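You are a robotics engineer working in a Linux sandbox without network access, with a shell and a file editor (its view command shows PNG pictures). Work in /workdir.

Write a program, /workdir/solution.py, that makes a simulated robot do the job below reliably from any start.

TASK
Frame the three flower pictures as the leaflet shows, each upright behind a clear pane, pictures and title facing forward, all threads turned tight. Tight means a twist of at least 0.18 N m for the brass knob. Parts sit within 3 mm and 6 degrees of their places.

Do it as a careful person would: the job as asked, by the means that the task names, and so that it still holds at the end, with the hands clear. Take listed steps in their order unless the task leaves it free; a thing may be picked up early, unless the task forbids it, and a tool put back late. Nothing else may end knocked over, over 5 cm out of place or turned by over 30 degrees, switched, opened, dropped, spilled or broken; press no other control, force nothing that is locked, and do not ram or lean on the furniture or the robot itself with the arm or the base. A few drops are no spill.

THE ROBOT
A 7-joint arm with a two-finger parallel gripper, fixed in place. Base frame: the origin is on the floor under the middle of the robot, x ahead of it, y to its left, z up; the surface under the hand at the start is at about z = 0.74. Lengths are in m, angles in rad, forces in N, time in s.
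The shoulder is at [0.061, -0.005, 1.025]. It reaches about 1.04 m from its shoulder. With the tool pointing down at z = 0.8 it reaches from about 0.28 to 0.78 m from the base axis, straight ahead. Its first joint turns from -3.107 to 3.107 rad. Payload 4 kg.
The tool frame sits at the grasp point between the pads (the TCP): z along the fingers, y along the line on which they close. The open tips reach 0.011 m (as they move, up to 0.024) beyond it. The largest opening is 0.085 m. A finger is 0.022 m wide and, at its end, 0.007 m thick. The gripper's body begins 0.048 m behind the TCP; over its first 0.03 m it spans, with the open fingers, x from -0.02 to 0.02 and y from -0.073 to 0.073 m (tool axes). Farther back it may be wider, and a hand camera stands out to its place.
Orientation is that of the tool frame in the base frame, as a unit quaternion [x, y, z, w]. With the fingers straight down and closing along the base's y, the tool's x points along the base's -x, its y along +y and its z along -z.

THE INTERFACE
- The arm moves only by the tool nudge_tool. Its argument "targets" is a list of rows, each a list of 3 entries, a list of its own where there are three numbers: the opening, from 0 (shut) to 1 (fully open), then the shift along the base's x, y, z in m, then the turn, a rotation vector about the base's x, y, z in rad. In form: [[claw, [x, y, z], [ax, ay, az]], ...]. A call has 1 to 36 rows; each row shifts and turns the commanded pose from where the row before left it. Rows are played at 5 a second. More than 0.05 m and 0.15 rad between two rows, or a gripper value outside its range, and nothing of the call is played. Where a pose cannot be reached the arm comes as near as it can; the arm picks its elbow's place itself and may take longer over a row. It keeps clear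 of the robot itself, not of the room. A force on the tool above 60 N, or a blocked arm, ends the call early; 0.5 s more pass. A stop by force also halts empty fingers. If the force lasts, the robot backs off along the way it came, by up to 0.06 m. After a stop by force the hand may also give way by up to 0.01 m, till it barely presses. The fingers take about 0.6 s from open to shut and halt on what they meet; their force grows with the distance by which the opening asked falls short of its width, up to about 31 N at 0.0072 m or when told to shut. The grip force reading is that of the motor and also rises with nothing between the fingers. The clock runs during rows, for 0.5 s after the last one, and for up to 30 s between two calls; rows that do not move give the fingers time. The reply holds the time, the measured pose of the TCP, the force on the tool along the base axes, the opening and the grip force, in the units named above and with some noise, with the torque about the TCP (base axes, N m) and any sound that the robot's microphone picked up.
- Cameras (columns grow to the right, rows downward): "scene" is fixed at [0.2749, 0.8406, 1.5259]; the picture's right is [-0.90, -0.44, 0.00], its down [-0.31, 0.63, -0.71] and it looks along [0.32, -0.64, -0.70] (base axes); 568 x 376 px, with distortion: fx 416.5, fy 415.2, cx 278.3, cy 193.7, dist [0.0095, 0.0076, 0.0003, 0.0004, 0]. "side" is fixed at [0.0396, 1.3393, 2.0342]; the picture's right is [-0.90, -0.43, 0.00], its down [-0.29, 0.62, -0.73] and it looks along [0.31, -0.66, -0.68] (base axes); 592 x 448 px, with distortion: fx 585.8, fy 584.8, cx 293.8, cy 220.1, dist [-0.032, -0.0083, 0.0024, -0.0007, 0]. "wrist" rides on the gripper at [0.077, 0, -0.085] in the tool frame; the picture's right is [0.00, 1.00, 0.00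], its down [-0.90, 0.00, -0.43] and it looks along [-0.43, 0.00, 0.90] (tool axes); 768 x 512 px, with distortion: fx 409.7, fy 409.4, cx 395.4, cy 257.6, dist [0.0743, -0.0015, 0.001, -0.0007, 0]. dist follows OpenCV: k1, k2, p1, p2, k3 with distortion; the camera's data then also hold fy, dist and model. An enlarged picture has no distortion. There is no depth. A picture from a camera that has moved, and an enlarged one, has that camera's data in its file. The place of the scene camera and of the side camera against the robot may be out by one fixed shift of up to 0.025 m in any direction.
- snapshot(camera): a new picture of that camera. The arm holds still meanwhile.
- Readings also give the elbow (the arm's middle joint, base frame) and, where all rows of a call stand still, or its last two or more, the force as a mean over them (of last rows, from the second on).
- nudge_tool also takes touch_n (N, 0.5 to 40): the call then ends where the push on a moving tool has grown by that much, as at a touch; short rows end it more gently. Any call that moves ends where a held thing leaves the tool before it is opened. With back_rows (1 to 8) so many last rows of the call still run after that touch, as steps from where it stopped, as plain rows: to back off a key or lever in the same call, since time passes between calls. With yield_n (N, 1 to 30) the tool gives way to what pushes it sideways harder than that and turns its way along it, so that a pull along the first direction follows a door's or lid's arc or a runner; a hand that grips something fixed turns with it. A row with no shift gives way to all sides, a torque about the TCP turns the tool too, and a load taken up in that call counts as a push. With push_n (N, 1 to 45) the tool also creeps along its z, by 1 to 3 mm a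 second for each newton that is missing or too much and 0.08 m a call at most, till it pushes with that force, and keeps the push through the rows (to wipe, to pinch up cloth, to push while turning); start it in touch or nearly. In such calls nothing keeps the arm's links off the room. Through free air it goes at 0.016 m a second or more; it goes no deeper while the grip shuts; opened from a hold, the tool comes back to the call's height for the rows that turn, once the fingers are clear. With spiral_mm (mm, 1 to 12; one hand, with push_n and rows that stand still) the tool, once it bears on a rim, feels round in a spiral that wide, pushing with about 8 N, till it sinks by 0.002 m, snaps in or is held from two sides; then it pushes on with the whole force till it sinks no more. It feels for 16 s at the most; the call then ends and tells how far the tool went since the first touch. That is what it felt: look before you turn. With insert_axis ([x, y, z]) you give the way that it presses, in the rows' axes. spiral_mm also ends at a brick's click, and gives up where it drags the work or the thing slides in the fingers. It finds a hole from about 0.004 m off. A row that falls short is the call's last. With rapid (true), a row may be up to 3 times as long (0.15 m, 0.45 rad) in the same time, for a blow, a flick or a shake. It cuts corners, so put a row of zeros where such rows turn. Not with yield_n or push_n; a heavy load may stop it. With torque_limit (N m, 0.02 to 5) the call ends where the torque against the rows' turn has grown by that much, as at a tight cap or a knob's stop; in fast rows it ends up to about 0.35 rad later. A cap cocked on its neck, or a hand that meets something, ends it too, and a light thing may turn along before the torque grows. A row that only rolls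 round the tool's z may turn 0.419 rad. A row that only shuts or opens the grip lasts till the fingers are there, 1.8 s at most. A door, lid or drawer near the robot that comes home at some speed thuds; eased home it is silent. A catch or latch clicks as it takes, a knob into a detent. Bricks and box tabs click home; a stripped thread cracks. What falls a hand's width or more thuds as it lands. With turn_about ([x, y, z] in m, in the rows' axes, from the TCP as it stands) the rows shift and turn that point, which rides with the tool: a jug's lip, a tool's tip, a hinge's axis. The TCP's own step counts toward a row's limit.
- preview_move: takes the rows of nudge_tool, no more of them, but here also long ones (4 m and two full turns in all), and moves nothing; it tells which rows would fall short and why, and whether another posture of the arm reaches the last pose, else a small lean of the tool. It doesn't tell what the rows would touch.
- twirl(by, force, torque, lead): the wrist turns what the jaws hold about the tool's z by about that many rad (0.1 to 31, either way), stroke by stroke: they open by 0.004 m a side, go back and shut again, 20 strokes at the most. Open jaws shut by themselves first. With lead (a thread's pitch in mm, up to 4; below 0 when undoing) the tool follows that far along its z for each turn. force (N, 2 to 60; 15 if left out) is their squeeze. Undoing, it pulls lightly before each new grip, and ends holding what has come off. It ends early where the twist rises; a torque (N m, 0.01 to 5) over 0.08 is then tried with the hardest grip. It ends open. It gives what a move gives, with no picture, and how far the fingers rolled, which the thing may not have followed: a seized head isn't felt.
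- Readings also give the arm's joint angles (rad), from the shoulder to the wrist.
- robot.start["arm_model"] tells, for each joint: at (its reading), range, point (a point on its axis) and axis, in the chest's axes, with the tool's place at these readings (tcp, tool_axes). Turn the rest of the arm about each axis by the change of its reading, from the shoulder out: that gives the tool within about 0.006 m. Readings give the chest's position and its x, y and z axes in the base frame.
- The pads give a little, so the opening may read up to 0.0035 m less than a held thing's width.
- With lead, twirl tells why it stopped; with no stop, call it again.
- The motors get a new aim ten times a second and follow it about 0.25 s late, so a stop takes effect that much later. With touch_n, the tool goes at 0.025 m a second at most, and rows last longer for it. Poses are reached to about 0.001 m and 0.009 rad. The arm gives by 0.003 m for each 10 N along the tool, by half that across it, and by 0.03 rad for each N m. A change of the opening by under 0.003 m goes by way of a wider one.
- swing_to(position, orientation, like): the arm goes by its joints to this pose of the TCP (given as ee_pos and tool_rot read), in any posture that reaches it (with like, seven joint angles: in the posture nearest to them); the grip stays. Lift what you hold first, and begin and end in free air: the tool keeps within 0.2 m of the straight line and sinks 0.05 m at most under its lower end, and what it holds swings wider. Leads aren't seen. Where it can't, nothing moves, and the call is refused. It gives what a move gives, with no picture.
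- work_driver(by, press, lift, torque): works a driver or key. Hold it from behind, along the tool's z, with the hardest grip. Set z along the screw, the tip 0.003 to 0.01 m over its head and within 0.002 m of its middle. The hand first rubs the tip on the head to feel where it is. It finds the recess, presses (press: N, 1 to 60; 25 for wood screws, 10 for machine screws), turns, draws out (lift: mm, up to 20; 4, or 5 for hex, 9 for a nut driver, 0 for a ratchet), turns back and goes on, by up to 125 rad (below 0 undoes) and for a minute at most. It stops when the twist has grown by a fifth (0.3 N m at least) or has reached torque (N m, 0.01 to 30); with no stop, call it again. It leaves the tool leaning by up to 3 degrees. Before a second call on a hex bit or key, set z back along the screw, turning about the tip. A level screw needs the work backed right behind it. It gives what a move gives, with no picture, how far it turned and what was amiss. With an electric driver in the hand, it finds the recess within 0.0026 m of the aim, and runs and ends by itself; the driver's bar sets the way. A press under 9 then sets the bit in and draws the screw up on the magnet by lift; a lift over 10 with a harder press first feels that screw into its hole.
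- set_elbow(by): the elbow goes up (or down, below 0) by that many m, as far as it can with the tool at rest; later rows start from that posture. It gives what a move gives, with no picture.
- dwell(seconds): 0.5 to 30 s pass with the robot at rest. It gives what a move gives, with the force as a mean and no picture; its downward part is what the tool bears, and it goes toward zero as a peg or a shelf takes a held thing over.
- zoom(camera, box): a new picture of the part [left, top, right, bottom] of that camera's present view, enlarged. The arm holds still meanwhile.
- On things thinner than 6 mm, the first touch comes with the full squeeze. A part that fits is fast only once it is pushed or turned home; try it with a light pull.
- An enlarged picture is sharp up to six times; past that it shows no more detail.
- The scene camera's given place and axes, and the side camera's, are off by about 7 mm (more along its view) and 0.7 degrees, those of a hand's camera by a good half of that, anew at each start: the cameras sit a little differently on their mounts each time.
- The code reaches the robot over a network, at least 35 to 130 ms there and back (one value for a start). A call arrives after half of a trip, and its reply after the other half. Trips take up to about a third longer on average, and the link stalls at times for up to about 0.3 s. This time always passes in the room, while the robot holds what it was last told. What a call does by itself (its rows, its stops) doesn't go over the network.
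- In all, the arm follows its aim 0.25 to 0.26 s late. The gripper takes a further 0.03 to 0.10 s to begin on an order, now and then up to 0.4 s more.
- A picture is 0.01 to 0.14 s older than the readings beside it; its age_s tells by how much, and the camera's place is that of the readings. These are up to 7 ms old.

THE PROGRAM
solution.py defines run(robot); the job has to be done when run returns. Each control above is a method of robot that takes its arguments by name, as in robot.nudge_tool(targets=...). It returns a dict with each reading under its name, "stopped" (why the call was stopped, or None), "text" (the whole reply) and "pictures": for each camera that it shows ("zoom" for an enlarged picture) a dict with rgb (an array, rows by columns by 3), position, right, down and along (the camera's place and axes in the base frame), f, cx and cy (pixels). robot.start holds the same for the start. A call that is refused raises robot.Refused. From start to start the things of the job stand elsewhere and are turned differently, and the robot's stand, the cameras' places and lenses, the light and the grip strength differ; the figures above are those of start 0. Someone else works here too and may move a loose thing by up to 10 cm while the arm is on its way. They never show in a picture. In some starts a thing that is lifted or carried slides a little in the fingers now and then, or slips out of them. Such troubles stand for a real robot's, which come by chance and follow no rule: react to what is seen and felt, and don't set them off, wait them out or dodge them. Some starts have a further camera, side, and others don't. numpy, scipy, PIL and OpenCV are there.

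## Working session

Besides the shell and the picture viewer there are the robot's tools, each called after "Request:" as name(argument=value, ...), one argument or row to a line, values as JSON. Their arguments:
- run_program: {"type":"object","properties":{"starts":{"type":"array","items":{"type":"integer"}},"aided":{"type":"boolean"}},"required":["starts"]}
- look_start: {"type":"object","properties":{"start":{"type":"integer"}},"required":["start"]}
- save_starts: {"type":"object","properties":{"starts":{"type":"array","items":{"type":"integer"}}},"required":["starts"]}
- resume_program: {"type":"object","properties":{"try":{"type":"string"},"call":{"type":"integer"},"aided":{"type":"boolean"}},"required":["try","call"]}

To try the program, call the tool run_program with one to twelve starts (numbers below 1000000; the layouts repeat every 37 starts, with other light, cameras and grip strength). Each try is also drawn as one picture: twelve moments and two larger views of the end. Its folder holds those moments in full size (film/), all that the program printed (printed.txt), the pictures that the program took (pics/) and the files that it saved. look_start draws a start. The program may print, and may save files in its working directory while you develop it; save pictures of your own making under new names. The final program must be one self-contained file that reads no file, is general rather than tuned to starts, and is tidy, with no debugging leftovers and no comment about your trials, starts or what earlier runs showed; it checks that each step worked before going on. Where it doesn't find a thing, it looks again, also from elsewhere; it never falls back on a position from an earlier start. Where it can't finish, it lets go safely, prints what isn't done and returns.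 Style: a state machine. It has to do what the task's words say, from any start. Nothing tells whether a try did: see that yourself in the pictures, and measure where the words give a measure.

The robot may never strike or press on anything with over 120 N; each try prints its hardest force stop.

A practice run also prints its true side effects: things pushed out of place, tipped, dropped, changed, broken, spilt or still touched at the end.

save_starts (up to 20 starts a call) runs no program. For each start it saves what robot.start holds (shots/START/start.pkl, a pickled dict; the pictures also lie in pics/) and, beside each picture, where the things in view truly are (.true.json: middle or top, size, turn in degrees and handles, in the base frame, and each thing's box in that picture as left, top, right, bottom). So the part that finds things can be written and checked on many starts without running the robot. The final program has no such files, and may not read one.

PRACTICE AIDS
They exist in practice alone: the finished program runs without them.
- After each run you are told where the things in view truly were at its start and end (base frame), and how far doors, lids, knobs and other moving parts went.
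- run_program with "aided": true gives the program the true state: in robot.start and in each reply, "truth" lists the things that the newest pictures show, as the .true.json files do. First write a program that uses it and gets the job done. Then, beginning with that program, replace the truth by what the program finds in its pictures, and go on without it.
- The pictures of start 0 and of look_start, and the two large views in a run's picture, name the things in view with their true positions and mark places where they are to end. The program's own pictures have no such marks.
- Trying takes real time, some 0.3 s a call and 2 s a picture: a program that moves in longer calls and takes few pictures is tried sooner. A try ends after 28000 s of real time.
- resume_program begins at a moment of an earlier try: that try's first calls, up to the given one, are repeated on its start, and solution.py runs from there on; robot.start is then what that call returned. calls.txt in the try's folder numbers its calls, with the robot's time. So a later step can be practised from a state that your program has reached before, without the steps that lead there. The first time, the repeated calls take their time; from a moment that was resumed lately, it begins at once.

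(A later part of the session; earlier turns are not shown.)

```bash
cd /workdir && sed -n 300,580p src/g_job.py
```

```text
            raise Setback(f"the {t.part.kind.name} is stuck")
        self.check_hold()

    # Setting it in.

    def carry(self):
        t, room = self.transfer, self.room
        tool, self.misses, self.aside = t.target @ inverse(self.held), 0, np.zeros(3)
        self.troubles.append(tool)
        self.arm.travel(self.hanging_free(tool, t.entry + 0.02), room.obstacles(t.part), self.load, then=[shifted(tool, t.fall * Z)])
        if t.place and t.place not in room.tried:
            room.tried.append(t.place)
        return self.align

    def align(self):
        """Sees how the part sits in the fingers now, and brings it right over its opening."""
        arm, t = self.arm, self.transfer
        self.check_hold()
        held = self.seen_in_hand()
        if held is not self.held:
            self.held, t.grasp = held, replace(t.grasp, tool=inverse(held))
            planner = Planner(arm, self.room, t.part, grasps=[t.grasp])
            falls = planner.endings(t.place)[2] if t.place else [0.0] * planner.has_room(t.target, 0)
            if len(falls) == 0:
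                raise Setback(f"the {t.part.kind.name} has slid too far in the fingers")
            t.fall = falls[0]
            arm.move(self.above(t.entry + 0.022), step=0.02)
        for stops in ((0.011, 0.005), (0.0035,), (0.0025,)):
            if arm.close_in(self.above(t.entry), Z, stops, self.end):
                return self.try_again
            note("over", *self.miss())
            if np.linalg.norm(self.offset()[:2]) < 0.0008:
                break
        return self.insert

    def seen_in_hand(self):
        """The held part's pose in the tool frame: the one known, unless the wrist camera clearly shows another."""
        arm, view = self.arm, self.arm.look()
        held, share = self.fit_held(view)
        if share > CLEARLY_SEEN and not self.misses and not self.differs(held):
            return self.held
        arm.move(shifted(arm.pose, self.room.foot[:3, :3] @ (-0.008, 0.008, 0.008)))
        view = arm.look().joined(view)
        held, share = self.fit_held(view)
        if share < CLEARLY_SEEN or self.misses:
            sideways = (-0.006, 0, 0.006) if self.transfer.part.kind is POST else (0,)
            slides = itertools.product(sideways, [0], (0.006, 0, -0.006, -0.012), [0], np.linspace(-0.24, 0.24, 7), [0])
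            other, better = max((self.fit_held(view, slide) for slide in slides), key=lambda fit: fit[1])
            note("held?", better, off(self.held, other, self.held @ pose(self.transfer.part.kind.lower_end)))
            if better > share + (0.1 if self.misses else 0.2):
                held, share = other, better
        return held if share > (SEEN if self.misses else 0.7) and self.differs(held) else self.held

    def fit_held(self, view, slide=None):
        """Fits the held part, which may have given way to its weight: it sinks between the pads or pivots on them."""
        kind, up = self.transfer.part.kind, unit(self.held[:3, 2] * (1, 0, 1))
        pads = pose(0.015 * Z, np.column_stack([np.cross(Y, up), Y, up]))
        start = pads @ twist(np.zeros(6) if slide is None else slide) @ inverse(pads) @ self.held
        spread = [0.003 if kind is POST else 0.0006, 0.0004, 0.003, 0.004, 0.02 if kind.stands else 0.04, 0.005]
        seen, share = fit_outline(kind, view.tool @ start, [view], spread, [0.004, 0.003, 0.002, 0.001, 0.001],
                                  self.room.blockers(self.transfer.part), view.tool @ pads)
        note("held", len(view.layers), share, "end", off(view.tool @ self.held, seen, view.tool @ self.held @ pose(kind.lower_end)), self.arm.opening) if slide is None else 0
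        return inverse(view.tool) @ seen, share

    def differs(self, held):
        """Whether the held part's pose in the tool frame differs enough from the known one to matter."""
        change = inverse(self.held) @ held
        shift = apply(change, self.transfer.part.kind.lower_end) - self.transfer.part.kind.lower_end
        return np.linalg.norm(shift * (1, 1, 0.5)) > (0.001 if self.misses else 0.002) or np.hypot(*change[:2, 2]) > 0.035

    @property
    def end(self):
        """The held part's lower end in the tool frame."""
        return apply(self.held, self.transfer.part.kind.lower_end)

    def above(self, height):
        """The tool's pose with the held part so far above its target."""
        return shifted(self.transfer.target, self.aside + height * Z) @ inverse(self.held)

    def offset(self):
        return apply(self.arm.pose, self.end) - apply(self.above(0), self.end)

    def lower(self, height, force, step):
        """Lowers the held part by feel to this height above its target; tells whether it met something."""
        met = self.arm.feel(self.above(height), force, step, self.end)
        note("lower", height, met, *self.miss())
        self.check_hold()
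        return met

    def miss(self):
        return (self.offset() @ self.room.foot[:3, :3] * 1e3).round(1), (turn_between(self.above(0), self.arm.pose) * 1e3).round(), self.arm.reply["wrist_force"], self.arm.reply["torque"]

    def insert(self):
        """Lowers the part; the height at which it meets something tells whether it went in."""
        t = self.transfer
        if t.part.kind is KNOB and t.place:
            met = self.lower(0.0, 3, 0.0015)
            return self.start_thread if met and (self.misses or self.offset()[2] < t.entry - 0.0017) else self.try_again
        if t.part.kind is RAIL and t.place:
            return self.work_in
        if t.entry < 0.02:
            self.lower(-0.003, 4, 0.0015)
            return self.release if self.offset()[2] < (t.entry / 2 or 0.009) else self.try_again
        if self.lower(t.entry - 0.008, 5, 0.002):
            return self.try_again
        if self.lower(t.fall or 0.007, 10, 0.005):
            return self.release if self.offset()[2] < max(t.entry / 2, 0.016) else self.try_again
        if not t.fall:
            self.lower(-0.003, 5, 0.0015)
        return self.release

    def work_in(self):
        """Lowers the rail. Where it bears on the tips or the shoulders of the rods, the hand feels round till it sinks."""
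        arm, height = self.arm, np.inf
        self.lower(-0.003, 5, 0.002)
        while 0.005 < self.offset()[2] < height - 0.002:
            height = self.offset()[2]
            arm.play([arm.row()] * 2, push_n=6, spiral_mm=3.5 if height > 0.019 else 2, insert_axis=[0, 0, -1])
            note("spiral", *self.miss(), arm.reply["stopped"])
            if self.offset()[2] < height - 0.002:
                self.aside = self.aside + self.offset() * (1, 1, 0)
            self.lower(-0.003, 5, 0.002)
        return self.release if self.offset()[2] < 0.019 else self.try_again

    def try_again(self):
        """Lifts the part off the rim that it met, and aims a little to the side."""
        t = self.transfer
        self.foot_in_doubt |= t.place is not None
        self.lift(self.above(max(t.entry + 0.02, self.offset()[2] + 0.01)))
        if self.misses + 1 == len(DITHER):
            raise Setback(f"the {t.part.kind.name} does not go in")
        self.misses += 1
        along, across = np.array(DITHER[self.misses]) * (3 if t.part.kind is RAIL else 1)
        closing = self.arm.pose[:3, 1]
        self.aside = along * np.cross(Z, closing) + across * closing
        return self.align

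    def release(self):
        arm, t = self.arm, self.transfer
        arm.grip(t.grasp.opening)
        t.part.pose, t.part.place, self.held = t.target, t.place, None
        arm.move(backed(arm.pose, STANDOFF), step=0.025)
        return self.verify

    def verify(self):
        """Sees whether the part sits where it was put, and whether the foot has stayed."""
        room, t, view = self.room, self.transfer, self.arm.look()
        seen, share = room.fit_upright(t.part.kind, t.target, [view], t.part)
        foot, foot_share = room.fit_foot([view], [0.004, 0.002, 0.001, 0.001])
        slid = max(np.linalg.norm(apply(foot, y * Y) - apply(room.foot, y * Y)) for y in (-ROD_Y, ROD_Y))
        note("put", share, off(t.target, seen), "foot", foot_share, off(room.foot, foot), slid)
        self.foot_in_doubt |= slid > 0.0015 or foot_share < 0.4
        if share < 0.5 or distance(seen, t.target) > 0.003:
            self.lose(t.part)
            raise Setback(f"the {t.part.kind.name} is not where it was put")
        self.troubles.pop()
        return self.choose

    # Turning a knob.

    def start_thread(self):
        """Gives the knob its first turn and tries whether the thread has taken it."""
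        arm, t = self.arm, self.transfer
        self.thread, before = Thread(arm, t.target, THREAD_START), arm.wrist_angle
        self.thread.turn_down()
        if self.thread.has_taken():
            t.part.pose, t.part.place, self.held = t.target, t.place, None
            return self.screw
        arm.roll(arm.wrist_angle - before)
        arm.grip(0.0)
        return self.try_again

    def screw(self):
        """One long stroke with a light grip, which cannot harm the thread."""
        self.thread.wind_back(Thread.SWEEP)
        stopped = self.thread.turn_down()
        return self.tighten if stopped or self.thread.height < -0.0004 else self.screw

    def tighten(self):
        """One short stroke with the hardest grip, in which the twist is measured."""
        twist_reached = self.thread.tighten()
        self.check_hold()
        if twist_reached >= TIGHT:
            self.tight.append(self.transfer.place)
            return self.release
        self.efforts += 1
        if self.efforts > MOST_EFFORTS:
            raise Setback("the knob does not get tight")
        return self.tighten if twist_reached > 0.08 else self.screw

    def reach_for_knob(self):
        """Comes back to a knob that sits on its rod and is not tight yet."""
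        arm, room, place = self.arm, self.room, self.open_places()[0]
        part, target = next(part for part in room.parts if part.place is place), room.target(place)
        indices = Planner(arm, room, part, self.troubles).endings(place)[0]
        if len(indices) == 0:
            raise Setback("there is no way to reach the knob")
        grasp = KNOB.grasps[indices[0]]
        self.transfer, arm.claw = Transfer(part, pose(), grasp, target, place, 0.0, 0.0), grasp.opening
        tool = shifted(target, 0.003 * Z) @ grasp.tool
        self.troubles.append(tool)
        arm.travel(backed(tool, STANDOFF), room.obstacles(), then=[tool])
        seen, share = room.fit_upright(KNOB, shifted(target, 0.003 * Z), [arm.look()], part)
        height = np.clip(seen[2, 3] - target[2, 3], 0, 0.006) if share > SEEN else 0.003
        self.take(shifted(target, height * Z) @ grasp.tool)
        self.thread = Thread(arm, target, height)
        return self.screw

    # When a step has failed.

    def recover(self):
        """Puts down what is held, or gets the hand clear and looks again."""
        arm, t = self.arm, self.transfer
        if self.room is None or self.room.tint is None:
            return self.locate
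        if self.held is not None and self.holding():
            return self.park
        if self.held is not None:
            t.part.pose, self.held = arm.pose @ self.held, None
            self.lose(*self.room.loose_near(t.part))
        self.foot_in_doubt |= arm.wary
        self.clear_hand()
        return self.choose

    def park(self):
        """Makes a free spot the held part's target."""
        t = self.transfer
        self.lift(self.hanging_free(self.arm.pose, 0.01))
        spot = Planner(self.arm, self.room, t.part, self.troubles, [replace(t.grasp, tool=inverse(self.held))]).parking()
        if spot is None:
            raise Setback(f"there is no room for the {t.part.kind.name}")
        t.target, t.place, t.fall = spot, None, 0.0
        return self.carry

    def clear_hand(self):
        """Opens the fingers if they are shut and takes the hand up out of the things."""
        arm = self.arm
        if arm.claw < arm.opening - 0.0005:
            arm.grip(min(FULL_OPENING, arm.opening + 0.016))
        if not hand(arm.opening).at(arm.pose).clear_of(self.room.obstacles(), 0.02):
            arm.play(arm.rows([backed(arm.pose, 0.05)]), touch_n=15)
        lowest = hand(arm.opening).at(arm.pose).corners()[..., 2].min() - self.room.board[2, 3]
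        if lowest < 0.14:
            arm.play(arm.rows([shifted(arm.pose, (0.14 - lowest) * Z)]), touch_n=15)

    # The end.

    def inspect(self):
        """Looks at the finished frame from the front, with the hand well clear of it."""
        room = self.room
        views = self.look_at(room.foot, FRAME_LOOKS)
        faults = []
        for part in room.parts:
            if part.kind in FRONTS:
                matches = room.fronts_at(part.pose, views, part)
                note("inspect", part.kind.name, [round(float(m), 2) for m in matches.values()])
                faults += [part.kind.name] * (max(matches, key=matches.get) is not part.kind)
            elif part.kind is not PANE:
                seen, share = room.fit_upright(part.kind, part.pose, views, part)
                note("inspect", part.kind.name, share, off(part.pose, seen))
                faults += [part.kind.name] * (share < 0.4 or distance(seen, part.pose) > 0.003)
        print("The frame is built." + (f" Not seen in place at the end: {', '.join(faults)}." if faults else ""))
        return None

    def give_up(self):
        """Sets down what is still held, lets go and tells what is left."""
        arm, room = self.arm, self.room
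        if self.held is not None and self.holding():
            arm.play(arm.rows([shifted(arm.pose, (room.board[2, 3] - arm.pose[2, 3]) * Z)]), touch_n=4)
        if room:
            self.clear_hand()
        print(f"Stopped: {self.reason}. Not done:", ", ".join(place.kind.name for place in (self.open_places() if room else PLACES)))
        return None


def run(robot):
    Job(robot).run()
```

```bash
cd /workdir && cat dev/lib.py dev/harness.py dev/run2.py dev/truth.py build.py dev/ed.py; ls dev runs | head -150
```

```text
import glob,sys,json,os,pickle,time
for f in sorted(glob.glob('/workdir/src/*.py')): exec(compile(open(f).read(),f,'exec'))
np.set_printoptions(precision=3,suppress=True,linewidth=200)
def shot(s):
    st=pickle.load(open(f'/workdir/shots/{s}/start.pkl','rb'))
    T={}
    for c in ('scene','side','wrist'):
        p=f'/workdir/shots/{s}/pics/000_{c}.true.json'
        if os.path.exists(p):
            for x in json.load(open(p))['things']: T[(x['name'],tuple(x['centre']))]=x
    return st,list(T.values())
exec(open('/workdir/dev/truth.py').read())
exec(open('/workdir/dev/harness.py').read())
def runlog(run):
    d=pickle.load(open(f'/workdir/runs/{run}/dev.pkl','rb')); return d
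def tool_of(r): return pose(r['ee_pos'],Rotation.from_quat(r['tool_rot']).as_matrix())
def runviews(run,mount,cam='wrist'):
    """call number -> View"""
    d=runlog(run); fs=sorted((f for f in glob.glob(f'/workdir/runs/{run}/pics/*_{cam}.json') if not os.path.basename(f).startswith('000')),key=lambda f:int(os.path.basename(f).split('_')[0]))
    calls=[c for c in d['log'] if (c[1]=='snapshot' and c[2]['camera']==cam) or (cam=='zoom' and c[1]=='zoom')]; out={}
    for f,c in zip(fs[len(fs)-len(calls):],calls):
        j=json.load(open(f)); j['rgb']=cv2.imread(f[:-4]+'png')[...,::-1].copy(); r=[x[3] for x in d['log'] if x[0]<c[0] and 'ee_pos' in x[3]][-1]; t=tool_of(r)
        out[c[0]]=View(j,mount,float(np.clip(r['opening'],0,.085))); out[c[0]].ee=t; out[c[0]].reply=r; out[c[0]].truth=c[3].get('truth')
    if cam=='wrist':
        b=np.median([v.ee[:3,3]-(v.given@inverse(CAMERA))[:3,3] for v in out.values()],axis=0)
        for v in out.values(): v.given=shifted(v.given,b)
    return out
def state(run,n):
    s=runlog(run)['saved']; k=max(k for k in s if k<=n); return loads(s[k][1])
def draw(v,sh,F,sc=1,others=NO_BOXES,im=None,col=(0,255,0)):
    if im is None: im=cv2.resize(v.rgb,None,fx=sc,fy=sc,interpolation=cv2.INTER_CUBIC)
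    for u in visible_outline(v,sh.outline,F,others+v.hand+sh.solid.grown(-.0004).at(F))[1]: cv2.circle(im,tuple(np.round(((u+.5)*sc-.5)*16).astype(int)),14,col,-1,cv2.LINE_AA,4)
    return im
def save(im,f='/workdir/pics/m.png'): cv2.imwrite(f,np.ascontiguousarray(im[...,::-1]))
def grid(ims,cols):
    ims=list(ims)+[np.zeros_like(ims[0])]*(-len(ims)%cols); return np.vstack([np.hstack(ims[i:i+cols]) for i in range(0,len(ims),cols)])

def cviews(s,mount):
    S=pickle.load(open(f'/workdir/dev/C{s}.pkl','rb')); vs=[View(S[k],mount,0.0) for k in 'abcdef']
    o=np.median([S[k]['p']-v.tool[:3,3] for k,v in zip('abcdef',vs)],axis=0)
    vs.append(View(S['start']['wrist'],mount,.085))
    for v in vs: v.given=shifted(v.given,o)
    return pose(S['O'],S['Y']),S['truth'],vs

def endstate(run):
    s=runlog(run)['saved']; return loads(s[max(s)][1])
def survey_set(run):
    S=endstate(run); V=runviews(run,S['arm'].mount); T=shot(int(run.split('start')[1]))[1]; r=S['room']
    return S,r,list(V.values()),true_parts(T,r.board)
LOUD=0
# ---- dev harness (not part of the final program)
import pickle, io, time, traceback
np.set_printoptions(precision=3, suppress=True, linewidth=220)
def off(a, b, frame=None):
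    f = a if frame is None else frame
    c = inverse(f) @ b @ inverse(a) @ f
    if frame is not None and distance(frame, a) > 0.13: c[:3, 3] = (b[:3, 3] - a[:3, 3]) @ f[:3, :3]
    return "[" + " ".join(f"{v:.1f}" for v in c[:3, 3] * 1e3) + " | " + " ".join(f"{v:.0f}" for v in turn_between(pose(), c) * 1e3) + "]"
SPY = None; QUIET = 0
def note(*a):
    print(f"#{SPY.n} t{SPY.t:.0f}" if SPY else "", *[f"{v:.3f}" if isinstance(v, float) else str(v).replace("\n", " | ") for v in a], file=SPY.file if SPY else None, flush=True) if not QUIET else 0
class Spy:
    def __init__(s, robot, n=0):
        s.r, s.n, s.t, s.log, s.Refused, s.start, s.truth = robot, n, 0, [], robot.Refused, robot.start, robot.start.get('truth')
        s.file = open('notes.txt', 'w')
    def __getattr__(s, name):
        def call(**kw):
            s.n += 1
            try: r = getattr(s.r, name)(**kw)
            except s.Refused as e:
                note('REFUSED', name, str(e)[:150]); s.n -= 1; raise
            s.t = r.get('time', s.t)
            if r.get('pictures') and r.get('truth'): s.truth = r['truth']
            s.log.append((s.n, name, kw, {k: v for k, v in r.items() if k != 'pictures'}))
            if name == 'preview_move' and 'fall short' in r['text']: note('PREVIEW', r['text'][:200])
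            for l in r['text'].split('\n'):
                if any(w in l for w in ('sound', 'heard', 'crack', 'click', 'thud', 'microphone')): note('SOUND', l)
            if name == 'set_elbow': note('ELBOW', r['elbow'], r['joint angles'], r['ee_pos'], r['text'][:100])
            return r
        return call
NAMED = {'POST': POST, 'PANE': PANE, 'PLATE': PLATE, 'RAIL': RAIL, 'KNOB': KNOB, **{f'PIC{i}': p for i, p in enumerate((FERN, ROSE, POPPY))}, **{f'PL{i}': p for i, p in enumerate(PLACES)}}
def dumps(x):
    f = io.BytesIO(); p = pickle.Pickler(f)
    def pid(o):
        if isinstance(o, Spy): return 'robot'
        if isinstance(o, type) and o.__name__ in globals() and globals()[o.__name__] is o and o.__module__ == Job.__module__: return 'class ' + o.__name__
        return next((k for k, v in NAMED.items() if v is o), None)
    p.persistent_id = pid; p.dump(x); return f.getvalue()
def loads(b, robot=None):
    u = pickle.Unpickler(io.BytesIO(b))
    u.persistent_load = lambda k: robot if k == 'robot' else globals()[k[6:]] if k.startswith('class ') else NAMED[k]
    return u.load()
LOUD=0
def true_report(job):
    T=SPY.start.get('truth')
    if not T: return
    F=true_fixture(T); r=job.room; note('board err',off(F,r.board)); tp=true_parts(T,F)
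    for p in r.parts:
        q=min((q for q in tp if q.kind is p.kind),key=lambda q:distance(q.pose,p.pose),default=None)
        if q is None or distance(q.pose,p.pose)>.002: note('   ERR',p.kind.name,q and ((p.pose[:3,3]-q.pose[:3,3])@F[:3,:3]*1e3).round(1))
def run(robot):
    global SPY
    SPY = Spy(robot); job = Job(SPY); saved = {}; state = job.locate; first = True; t0=time.time()
    if globals().get('ONLY'): keep=[PLACES[i] for i in ONLY]
    try:
        while state:
            name = state.__name__
            if SPY.t > globals().get('LIMIT', 1700): note('TIME LIMIT'); break
            if name == 'choose' and first:
                first = False; true_report(job)
                if globals().get('SURVEY_ONLY'): break
                if globals().get('ONLY'):
                    Room.missing=(lambda all_: lambda s: Counter(p.kind for p in all_) - Counter(p.kind for p in s.parts))(list(PLACES)); PLACES[:] = keep
            views, job.views, lv, job.arm.last_view = job.views, [], job.arm.last_view, None
            saved[SPY.n] = (name, dumps(job.__dict__)); job.views, job.arm.last_view = views, lv
            if name not in ('screw','grasp','insert','align','release','verify','approach'): note('==', name, f'real {time.time()-t0:.0f}')
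            try: state = state()
            except (Setback, robot.Refused) as e:
                note('SETBACK in', name, e)
                if job.held is not None or name in ('grasp',): SPY.snapshot(camera='scene')
                state = job.after(e)
    except Exception:
        print(traceback.format_exc())
    job.views = []; job.arm.last_view = None
    saved[SPY.n] = ('end', dumps(job.__dict__))
    pickle.dump(dict(saved=saved, log=SPY.log), open('dev.pkl', 'wb'))
KINDS={'grooved post':POST,'fern picture':FERN,'rose picture':ROSE,'poppy picture':POPPY,'acrylic pane':PANE,'top rail':RAIL,'brass knob':KNOB,'title plate':PLATE}
def true_fixture(T):
    t=[x for x in T if x['name']=='title plate'][0]
    F=turn(Z,t['yaw']+90); F[:3,3]=np.array(t['centre'])+F[:3,:3]@[.18,-.1,-.011]; return F
def true_parts(T,F):
    out=[]
    for t in T:
        if t['name'] not in KINDS: continue
        k=KINDS[t['name']]; R=turn(Z,t['yaw']+90)
        if t['tilt']:
            s=1
            if k is RAIL: s=np.sign(apply(inverse(F),np.array(t['centre']))[0])*np.sign(R[:3,0]@F[:3,0])
            R=R@turn(Y,s*t['tilt'])
        out.append(Part(k,pose(t['centre'],R[:3,:3])))
    return out
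import glob,sys
s=''.join(open(f).read() for f in sorted(glob.glob('/workdir/src/*.py')))
for a in sys.argv[1:]:
    s+='\n'+(open(a).read() if a.endswith('.py') else a)+'\n'
open('/workdir/solution.py','w').write(s.rstrip()+'\n')
def sub(f,a,b):
    f='/workdir/'+f; s=open(f).read(); assert s.count(a)==1,(f,s.count(a),a[:80]); open(f,'w').write(s.replace(a,b))
def between(f,a,b,new):
    f='/workdir/'+f; s=open(f).read(); assert s.count(a)==1,(f,s.count(a),a); i=s.index(a); j=s.index(b,i+1) if b else len(s); open(f,'w').write(s[:i]+new+s[j:])
dev:
C1.pkl
C16.pkl
C3.pkl
C5.pkl
S4.pkl
S5.pkl
base.py
dls.py
e1.py
e2.py
e3.py
e4.py
ed.py
exp_swing.py
fake.py
fit1.pkl
geo.py
harness.py
k1.py
k2.py
lib.py
m0.npy
mont.py
run1.py
run2.py
sets.pkl
truth.py
x1.py

runs:
002_start0
003_start0
004_start0
005_start0
006_start1
006_start16
006_start3
006_start5
007_start0
008_start0
009_start0
010_start0
011_start0
012_start5
013_start12
013_start15
013_start17
013_start18
013_start19
013_start2
013_start4
013_start5
014_start1
014_start16
014_start5
015_start1
015_start11
015_start12
015_start16
015_start19
015_start2
015_start5
015_start7
016_start1
016_start16
017_start1
017_start19
018_start1
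018_start2
018_start5
019_start0
019_start1
019_start10
019_start19
019_start3
019_start4
019_start6
019_start7
019_start8
019_start9
```

```bash
cd /workdir; grep -n "firm\|down\|back\|pull\|SETBACK\|plan" runs/019_start4/notes.txt | sed -n '12,90p' | cut -c1-250
```

```text
142:#191 t403 plan  fern picture [-0.07   0.34   0.056] to [0.006 0.096 0.076] tilt 60 cost 0.544 fall 0.048 0.016
154:#213 t443 plan  rose picture [-0.18   0.27   0.056] to [ 0.006 -0.     0.076] tilt 60 cost 0.224 fall 0.028 0.016
165:#234 t483 plan  poppy picture [0.04  0.26  0.056] to [ 0.007 -0.096  0.076] tilt 60 cost 0.384 fall 0.048 0.016
177:#254 t517 plan  pane [-0.04  -0.29   0.056] to [-0.007  0.096  0.076] tilt 25 cost 0.552 fall 0.044 0.016
188:#273 t556 plan  pane [ 0.07  -0.29   0.056] to [-0.007 -0.     0.076] tilt 25 cost 0.392 fall 0.024 0.016
199:#292 t587 plan  pane [ 0.015 -0.29   0.056] to [-0.006 -0.096  0.076] tilt 25 cost 0.552 fall 0.044 0.016
221:#326 t636 plan  top rail [-0.122  0.143  0.007] to [-0.    -0.     0.141] tilt 55 cost 1.120 fall 0.000 0.016
233:#347 t675 plan  knob [-0.107 -0.127  0.015] to [-0.     0.144  0.163] tilt 15 cost 0.900 fall 0.000 0.016
242:#364 t703    down 2.417 2.415 5.916 [ 0.052 -0.03   0.429] [1.5, 2.4, -0.3] [0.09, 0.05, 0.07] 0.027 6.900 None
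243:#365 t705 pull True [0.1 0.0 0.1 | -1 2 -0] [-0.7, 1.6, -0.7]
244:#368 t711    back [0.179 1.589 0.238] [ 0.595 -0.436 -0.347] 1.653
245:#370 t718    down 4.065 4.064 5.269 [-0.085 -0.453  0.631] [-0.2, -2.0, 0.7] [-0.02, 0.01, 0.03] 0.027 8.600 None
246:#373 t724    back [ 0.515 -0.853  0.531] [-0.129 -0.077  1.118] 1.745
247:#375 t730    down 4.154 4.152 4.608 [-0.073 -0.127  0.898] [-1.0, 1.2, -0.6] [0.04, 0.01, 0.0] 0.027 8.600 None
248:#378 t737    back [-0.073 -0.127  0.898] [-0.138  0.284  0.207] 1.751
249:#380 t743    down 4.151 4.153 3.947 [-0.07  -0.052  0.234] [-0.1, 0.6, 0.5] [0.05, 0.03, 0.03] 0.027 8.600 None
250:#383 t749    back [-0.166 -0.057  0.134] [-0.446  0.53   0.322] 1.785
251:#385 t755    down 4.185 4.189 3.280 [-0.232  0.546  0.24 ] [-1.5, 0.4, 0.3] [0.02, -0.01, -0.02] 0.027 8.600 None
252:#388 t762    back [-0.632  0.846  0.04 ] [-0.976  0.066 -0.082] 1.702
253:#390 t768    down 4.100 4.099 2.628 [ 0.122 -0.392 -0.066] [-1.9, 1.0, 0.0] [0.04, 0.0, 0.0] 0.027 8.600 None
254:#393 t774    back [-0.678  0.308 -0.266] [0.707 0.659 0.745] 1.665
255:#395 t780    down 4.063 4.068 1.980 [ 0.184 -1.645  0.953] [2.4, 1.4, 0.5] [0.03, -0.08, 0.01] 0.027 8.100 None
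256:#398 t786    back [ 0.893 -0.46   1.553] [ 0.374 -0.439 -0.065] 1.679
257:#400 t792    down 4.079 4.078 1.331 [-0.061 -0.493  0.486] [0.7, -0.2, -0.2] [0.01, -0.08, -0.03] 0.028 8.200 None
258:#403 t798    back [-0.057 -0.499  0.386] [-0.143  0.761  0.059] 1.684
259:#405 t803    down 4.084 4.089 0.681 [ 0.181  0.328 -0.116] [1.1, -0.3, 0.3] [0.05, -0.05, -0.06] 0.027 8.700 None
260:#408 t809    back [ 0.228  0.333 -0.204] [-0.41  -0.733  0.099] 1.656
261:#410 t817    down 4.056 4.060 0.034 [-0.069 -0.321  0.865] [0.3, -0.2, 0.0] [-0.03, -0.02, 0.05] 0.027 8.200 None
262:#413 t823    back [-0.069 -0.321  0.865] [ 0.071 -0.012  0.37 ] 1.670
263:#415 t825    down 4.070 0.130 0.014 [ 0.375 -0.442  0.868] [1.3, 0.4, -0.3] [0.04, 0.0, -0.05] 0.027 8.100 stopped in row 2: the torque grew by the amount asked; the commanded pose is now the measured one
265:#418 t830    back [ 0.179 -0.441  0.77 ] [-0.921  0.365 -0.229] 0.070
266:#435 t843    firm [0.062 0.095 0.067 0.054 0.139 0.108 0.136 0.138 0.117 0.111 0.106 0.127 0.169 0.19  0.223 0.193] [-0.478  0.108 -0.237] [0.5, -0.7, -0.5] [-0.06, -0.06, 0.19] 0.026
268:#438 t846    back [-0.479  0.168 -0.038] [ 0.099 -0.225 -0.515] -0.194
269:#455 t861    firm [0.129 0.17  0.13  0.132 0.169 0.156 0.172 0.185 0.207 0.064 0.151 0.108 0.16  0.17  0.148 0.092] [0.261 0.304 0.987] [0.2, 4.3, 1.4] [0.16, 0.05, 0.11] 0.027
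271:#458 t866    back [0.296 0.166 1.001] [ 0.25   1.853 -0.424] -0.241
272:#475 t881    firm [0.153 0.163 0.126 0.115 0.082 0.101 0.07  0.136 0.142 0.118 0.137 0.123 0.119 0.116 0.176 0.127] [ 9.259  3.464 -0.144] [3.4, 11.0, 1.0] [0.25, -0.01, 0.18] 0.027
274:#478 t887    back [8.025 3.822 0.456] [6.744 9.253 2.698] -0.243
275:#495 t902    firm [ 0.164  0.163  0.138  0.156  0.091 -0.022  0.147  0.095  0.147  0.121  0.155  0.158  0.087  0.171  0.217  0.213] [17.674 10.431  3.655] [3.6, 12.8, 2.8] [0.29, -0.02, 0.27] 0.027
277:#498 t905    back [16.97  10.39   4.162] [15.573 10.256  4.37 ] -0.536
278:#515 t921    firm [0.134 0.118 0.128 0.099 0.124 0.08  0.213 0.149 0.203 0.199 0.17  0.092 0.095 0.133 0.177 0.182] [25.141 13.321  5.124] [0.1, 9.5, 1.0] [0.21, 0.01, 0.21] 0.026
280:#518 t926    back [25.035 13.284  5.13 ] [19.209 18.167  5.927] -0.229
281:#535 t939    firm [0.153 0.114 0.147 0.052 0.053 0.109 0.107 0.021 0.086 0.101 0.108 0.058 0.113 0.166 0.053 0.119] [28.53  18.543  5.623] [3.2, 10.7, 5.3] [0.23, -0.11, 0.16] 0.027
283:#538 t943    back [27.495 18.202  6.127] [26.763 17.664  6.03 ] -0.534
284:#545 t950    firm [-0.011 -0.029 -0.021  0.042 -0.007  0.002] [32.883 19.354  7.758] [-3.1, 0.1, -0.2] [-0.02, 0.06, -0.01] 0.000
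285:#545 t950 SETBACK in tighten the knob slipped out of the fingers
291:#558 t976 SETBACK in reach_for_knob the fingers missed the knob
```

```bash
cd /workdir && for s in 0 3 8 9 10 19; do echo "== $s"; grep -n "firm\|plan  knob\|plan EARLY" runs/019_start$s/notes.txt | cut -c1-260; done
```

```text
== 0
252:#356 t679 plan  knob [-0.242 -0.088  0.003] to [0.    0.144 0.163] tilt 15 cost 1.127 fall 0.000 0.016
284:#438 t848    firm [0.064 0.109 0.125 0.161 0.093 0.12  0.079 0.273 0.198 0.369 0.305 0.35 ] [-0.12   0.005 -0.068] [0.7, 0.1, -0.3] [-0.06, -0.04, 0.35] 0.026
287:#441 t851 plan  knob [ 0.119 -0.145  0.003] to [ 0.    -0.144  0.163] tilt 10 cost 0.800 fall 0.000 0.016
320:#525 t1008    firm [0.061 0.128 0.112 0.121 0.158 0.158 0.172 0.129 0.214 0.313 0.301 0.353] [ 0.074 -0.12   1.128] [-2.1, 1.2, -3.8] [0.0, 0.05, 0.36] 0.026
== 3
246:#356 t679 plan  knob [-0.08   0.219  0.015] to [0.    0.144 0.163] tilt 15 cost 1.138 fall 0.000 0.016
277:#433 t840    firm [0.054 0.086 0.187 0.164 0.148 0.238 0.211 0.262 0.363 0.313] [-0.286 -0.475  0.146] [1.1, 1.8, 0.1] [0.02, -0.09, 0.32] 0.026
280:#436 t843 plan  knob [-0.242 -0.363  0.003] to [ 0.    -0.144  0.163] tilt 0 cost 0.000 fall 0.000 0.016
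316:#522 t1014    firm [0.18  0.12  0.21  0.249 0.19  0.25  0.339 0.329] [ 0.271 -0.363  0.811] [2.9, 0.8, 0.1] [-0.14, -0.02, 0.33] 0.026
== 8
232:#378 t707 plan  knob [-0.182 -0.142  0.015] to [0.    0.144 0.163] tilt 5 cost 0.150 fall 0.000 0.016
265:#463 t876    firm [0.139 0.148 0.238 0.197 0.186 0.218 0.207 0.197 0.236 0.216 0.257 0.337 0.368] [ 0.252  0.229 -0.539] [-3.6, 0.2, -0.1] [0.0, 0.01, 0.37] 0.026
268:#466 t878 plan  knob [-0.013 -0.215  0.015] to [ 0.    -0.144  0.163] tilt -10 cost 0.300 fall 0.000 0.016
303:#556 t1033    firm [0.137 0.097 0.107 0.153 0.168 0.137 0.173 0.155 0.258 0.234 0.295 0.323 0.318] [0.861 0.174 0.087] [-2.8, 1.7, 0.4] [-0.01, 0.13, 0.31] 0.026
== 9
207:#348 t695 plan  knob [-0.141  0.234  0.015] to [0.    0.144 0.163] tilt 10 cost 0.300 fall 0.000 0.016
238:#432 t853    firm [0.061 0.153 0.133 0.122 0.185 0.246 0.275 0.199 0.259 0.25  0.145 0.118 0.195 0.16  0.171 0.192] [-0.971 -0.607  0.972] [0.9, -0.8, -3.6] [-0.08, -0.04, 0.19] 0.026
241:#452 t870    firm [0.27  0.277 0.182 0.21  0.215 0.227 0.19  0.243 0.32  0.29  0.281 0.228 0.213 0.187 0.237 0.19 ] [ 0.496 -0.622  0.69 ] [-2.6, 2.4, 0.1] [0.13, 0.06, 0.19] 0.026
244:#459 t877    firm [0.296 0.353 0.312] [0.64  0.007 0.1  ] [-0.1, -1.1, -0.7] [0.11, 0.19, 0.31] 0.027
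248:#463 t881 plan  knob [-0.22   0.219  0.015] to [ 0.001 -0.144  0.163] tilt 0 cost 0.000 fall 0.000 0.016
283:#558 t1058    firm [0.139 0.09  0.18  0.179 0.21  0.249 0.249 0.309 0.209 0.239 0.199 0.159 0.179 0.219 0.259 0.24 ] [0.398 0.011 1.234] [0.4, 0.3, -0.4] [0.02, 0.09, 0.24] 0.025
== 10
278:#440 t851 plan  knob [ 0.088 -0.04   0.015] to [-0.     0.144  0.163] tilt 0 cost 0.000 fall 0.000 0.016
311:#528 t1020    firm [0.158 0.23  0.12  0.25  0.249 0.229 0.118 0.189 0.14  0.21  0.21  0.29  0.31  0.25  0.25  0.23 ] [-0.255 -0.164  1.184] [0.2, -1.3, -2.8] [0.02, 0.1, 0.23] 0.026
314:#531 t1023 plan  knob [-0.246  0.014  0.003] to [ 0.    -0.144  0.163] tilt 0 cost 0.000 fall 0.000 0.016
368:#647 t1207    firm [0.191 0.152 0.182 0.182 0.152 0.192 0.262 0.232 0.203 0.282 0.232 0.242 0.132 0.262 0.241 0.292] [0.379 0.238 0.498] [-2.2, -3.5, 0.9] [-0.08, 0.01, 0.29] 0.025
== 19
210:#342 t674 plan  knob [-0.157 -0.126  0.015] to [0.003 0.144 0.163] tilt 10 cost 0.300 fall 0.000 0.016
246:#393 t746 plan  knob [-0.097  0.1    0.015] to [0.003 0.144 0.163] tilt 10 cost 0.300 fall 0.000 0.016
306:#479 t868 plan  knob [-0.097  0.1    0.015] to [0.003 0.144 0.163] tilt 10 cost 0.628 fall 0.000 0.016
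345:#574 t1060    firm [0.104 0.143 0.233 0.117 0.159 0.171 0.192 0.254 0.229 0.203 0.19  0.197 0.183 0.138 0.173 0.134] [ 0.243 -0.771  0.713] [-0.1, 3.9, 0.2] [0.14, 0.01, 0.14] 0.026
348:#594 t1080    firm [0.273 0.18  0.117 0.207 0.192 0.182 0.221 0.133 0.141 0.147 0.207 0.17  0.207 0.195 0.188 0.218] [ 6.887 -0.908  0.165] [3.5, 12.0, 0.9] [0.38, -0.1, 0.24] 0.027
351:#614 t1101    firm [0.219 0.148 0.215 0.201 0.18  0.178 0.166 0.145 0.153 0.176 0.155 0.137 0.244 0.273 0.283 0.254] [ 6.833 -0.433  0.322] [3.9, 11.5, 1.7] [0.31, -0.11, 0.27] 0.027
358:#625 t1127 plan  knob [ 0.088 -0.068  0.015] to [ 0.003 -0.146  0.163] tilt 0 cost 0.000 fall 0.000 0.016
419:#710 t1247 plan  knob [ 0.083 -0.191  0.015] to [ 0.003 -0.146  0.163] tilt 0 cost 0.000 fall 0.000 0.016
480:#795 t1360 plan  knob [ 0.083 -0.191  0.015] to [-0.001 -0.147  0.163] tilt 0 cost 0.000 fall 0.000 0.016
539:#878 t1483 plan  knob [-0.127 -0.179  0.015] to [-0.001 -0.147  0.163] tilt 0 cost 0.000 fall 0.000 0.016
599:#962 t1594 plan  knob [ 0.083 -0.191  0.015] to [-0.007 -0.147  0.163] tilt 0 cost 0.000 fall 0.000 0.016
663:#1050 t1712 plan  knob [ 0.076 -0.169  0.015] to [-0.007 -0.147  0.163] tilt 0 cost 0.000 fall 0.000 0.016
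```

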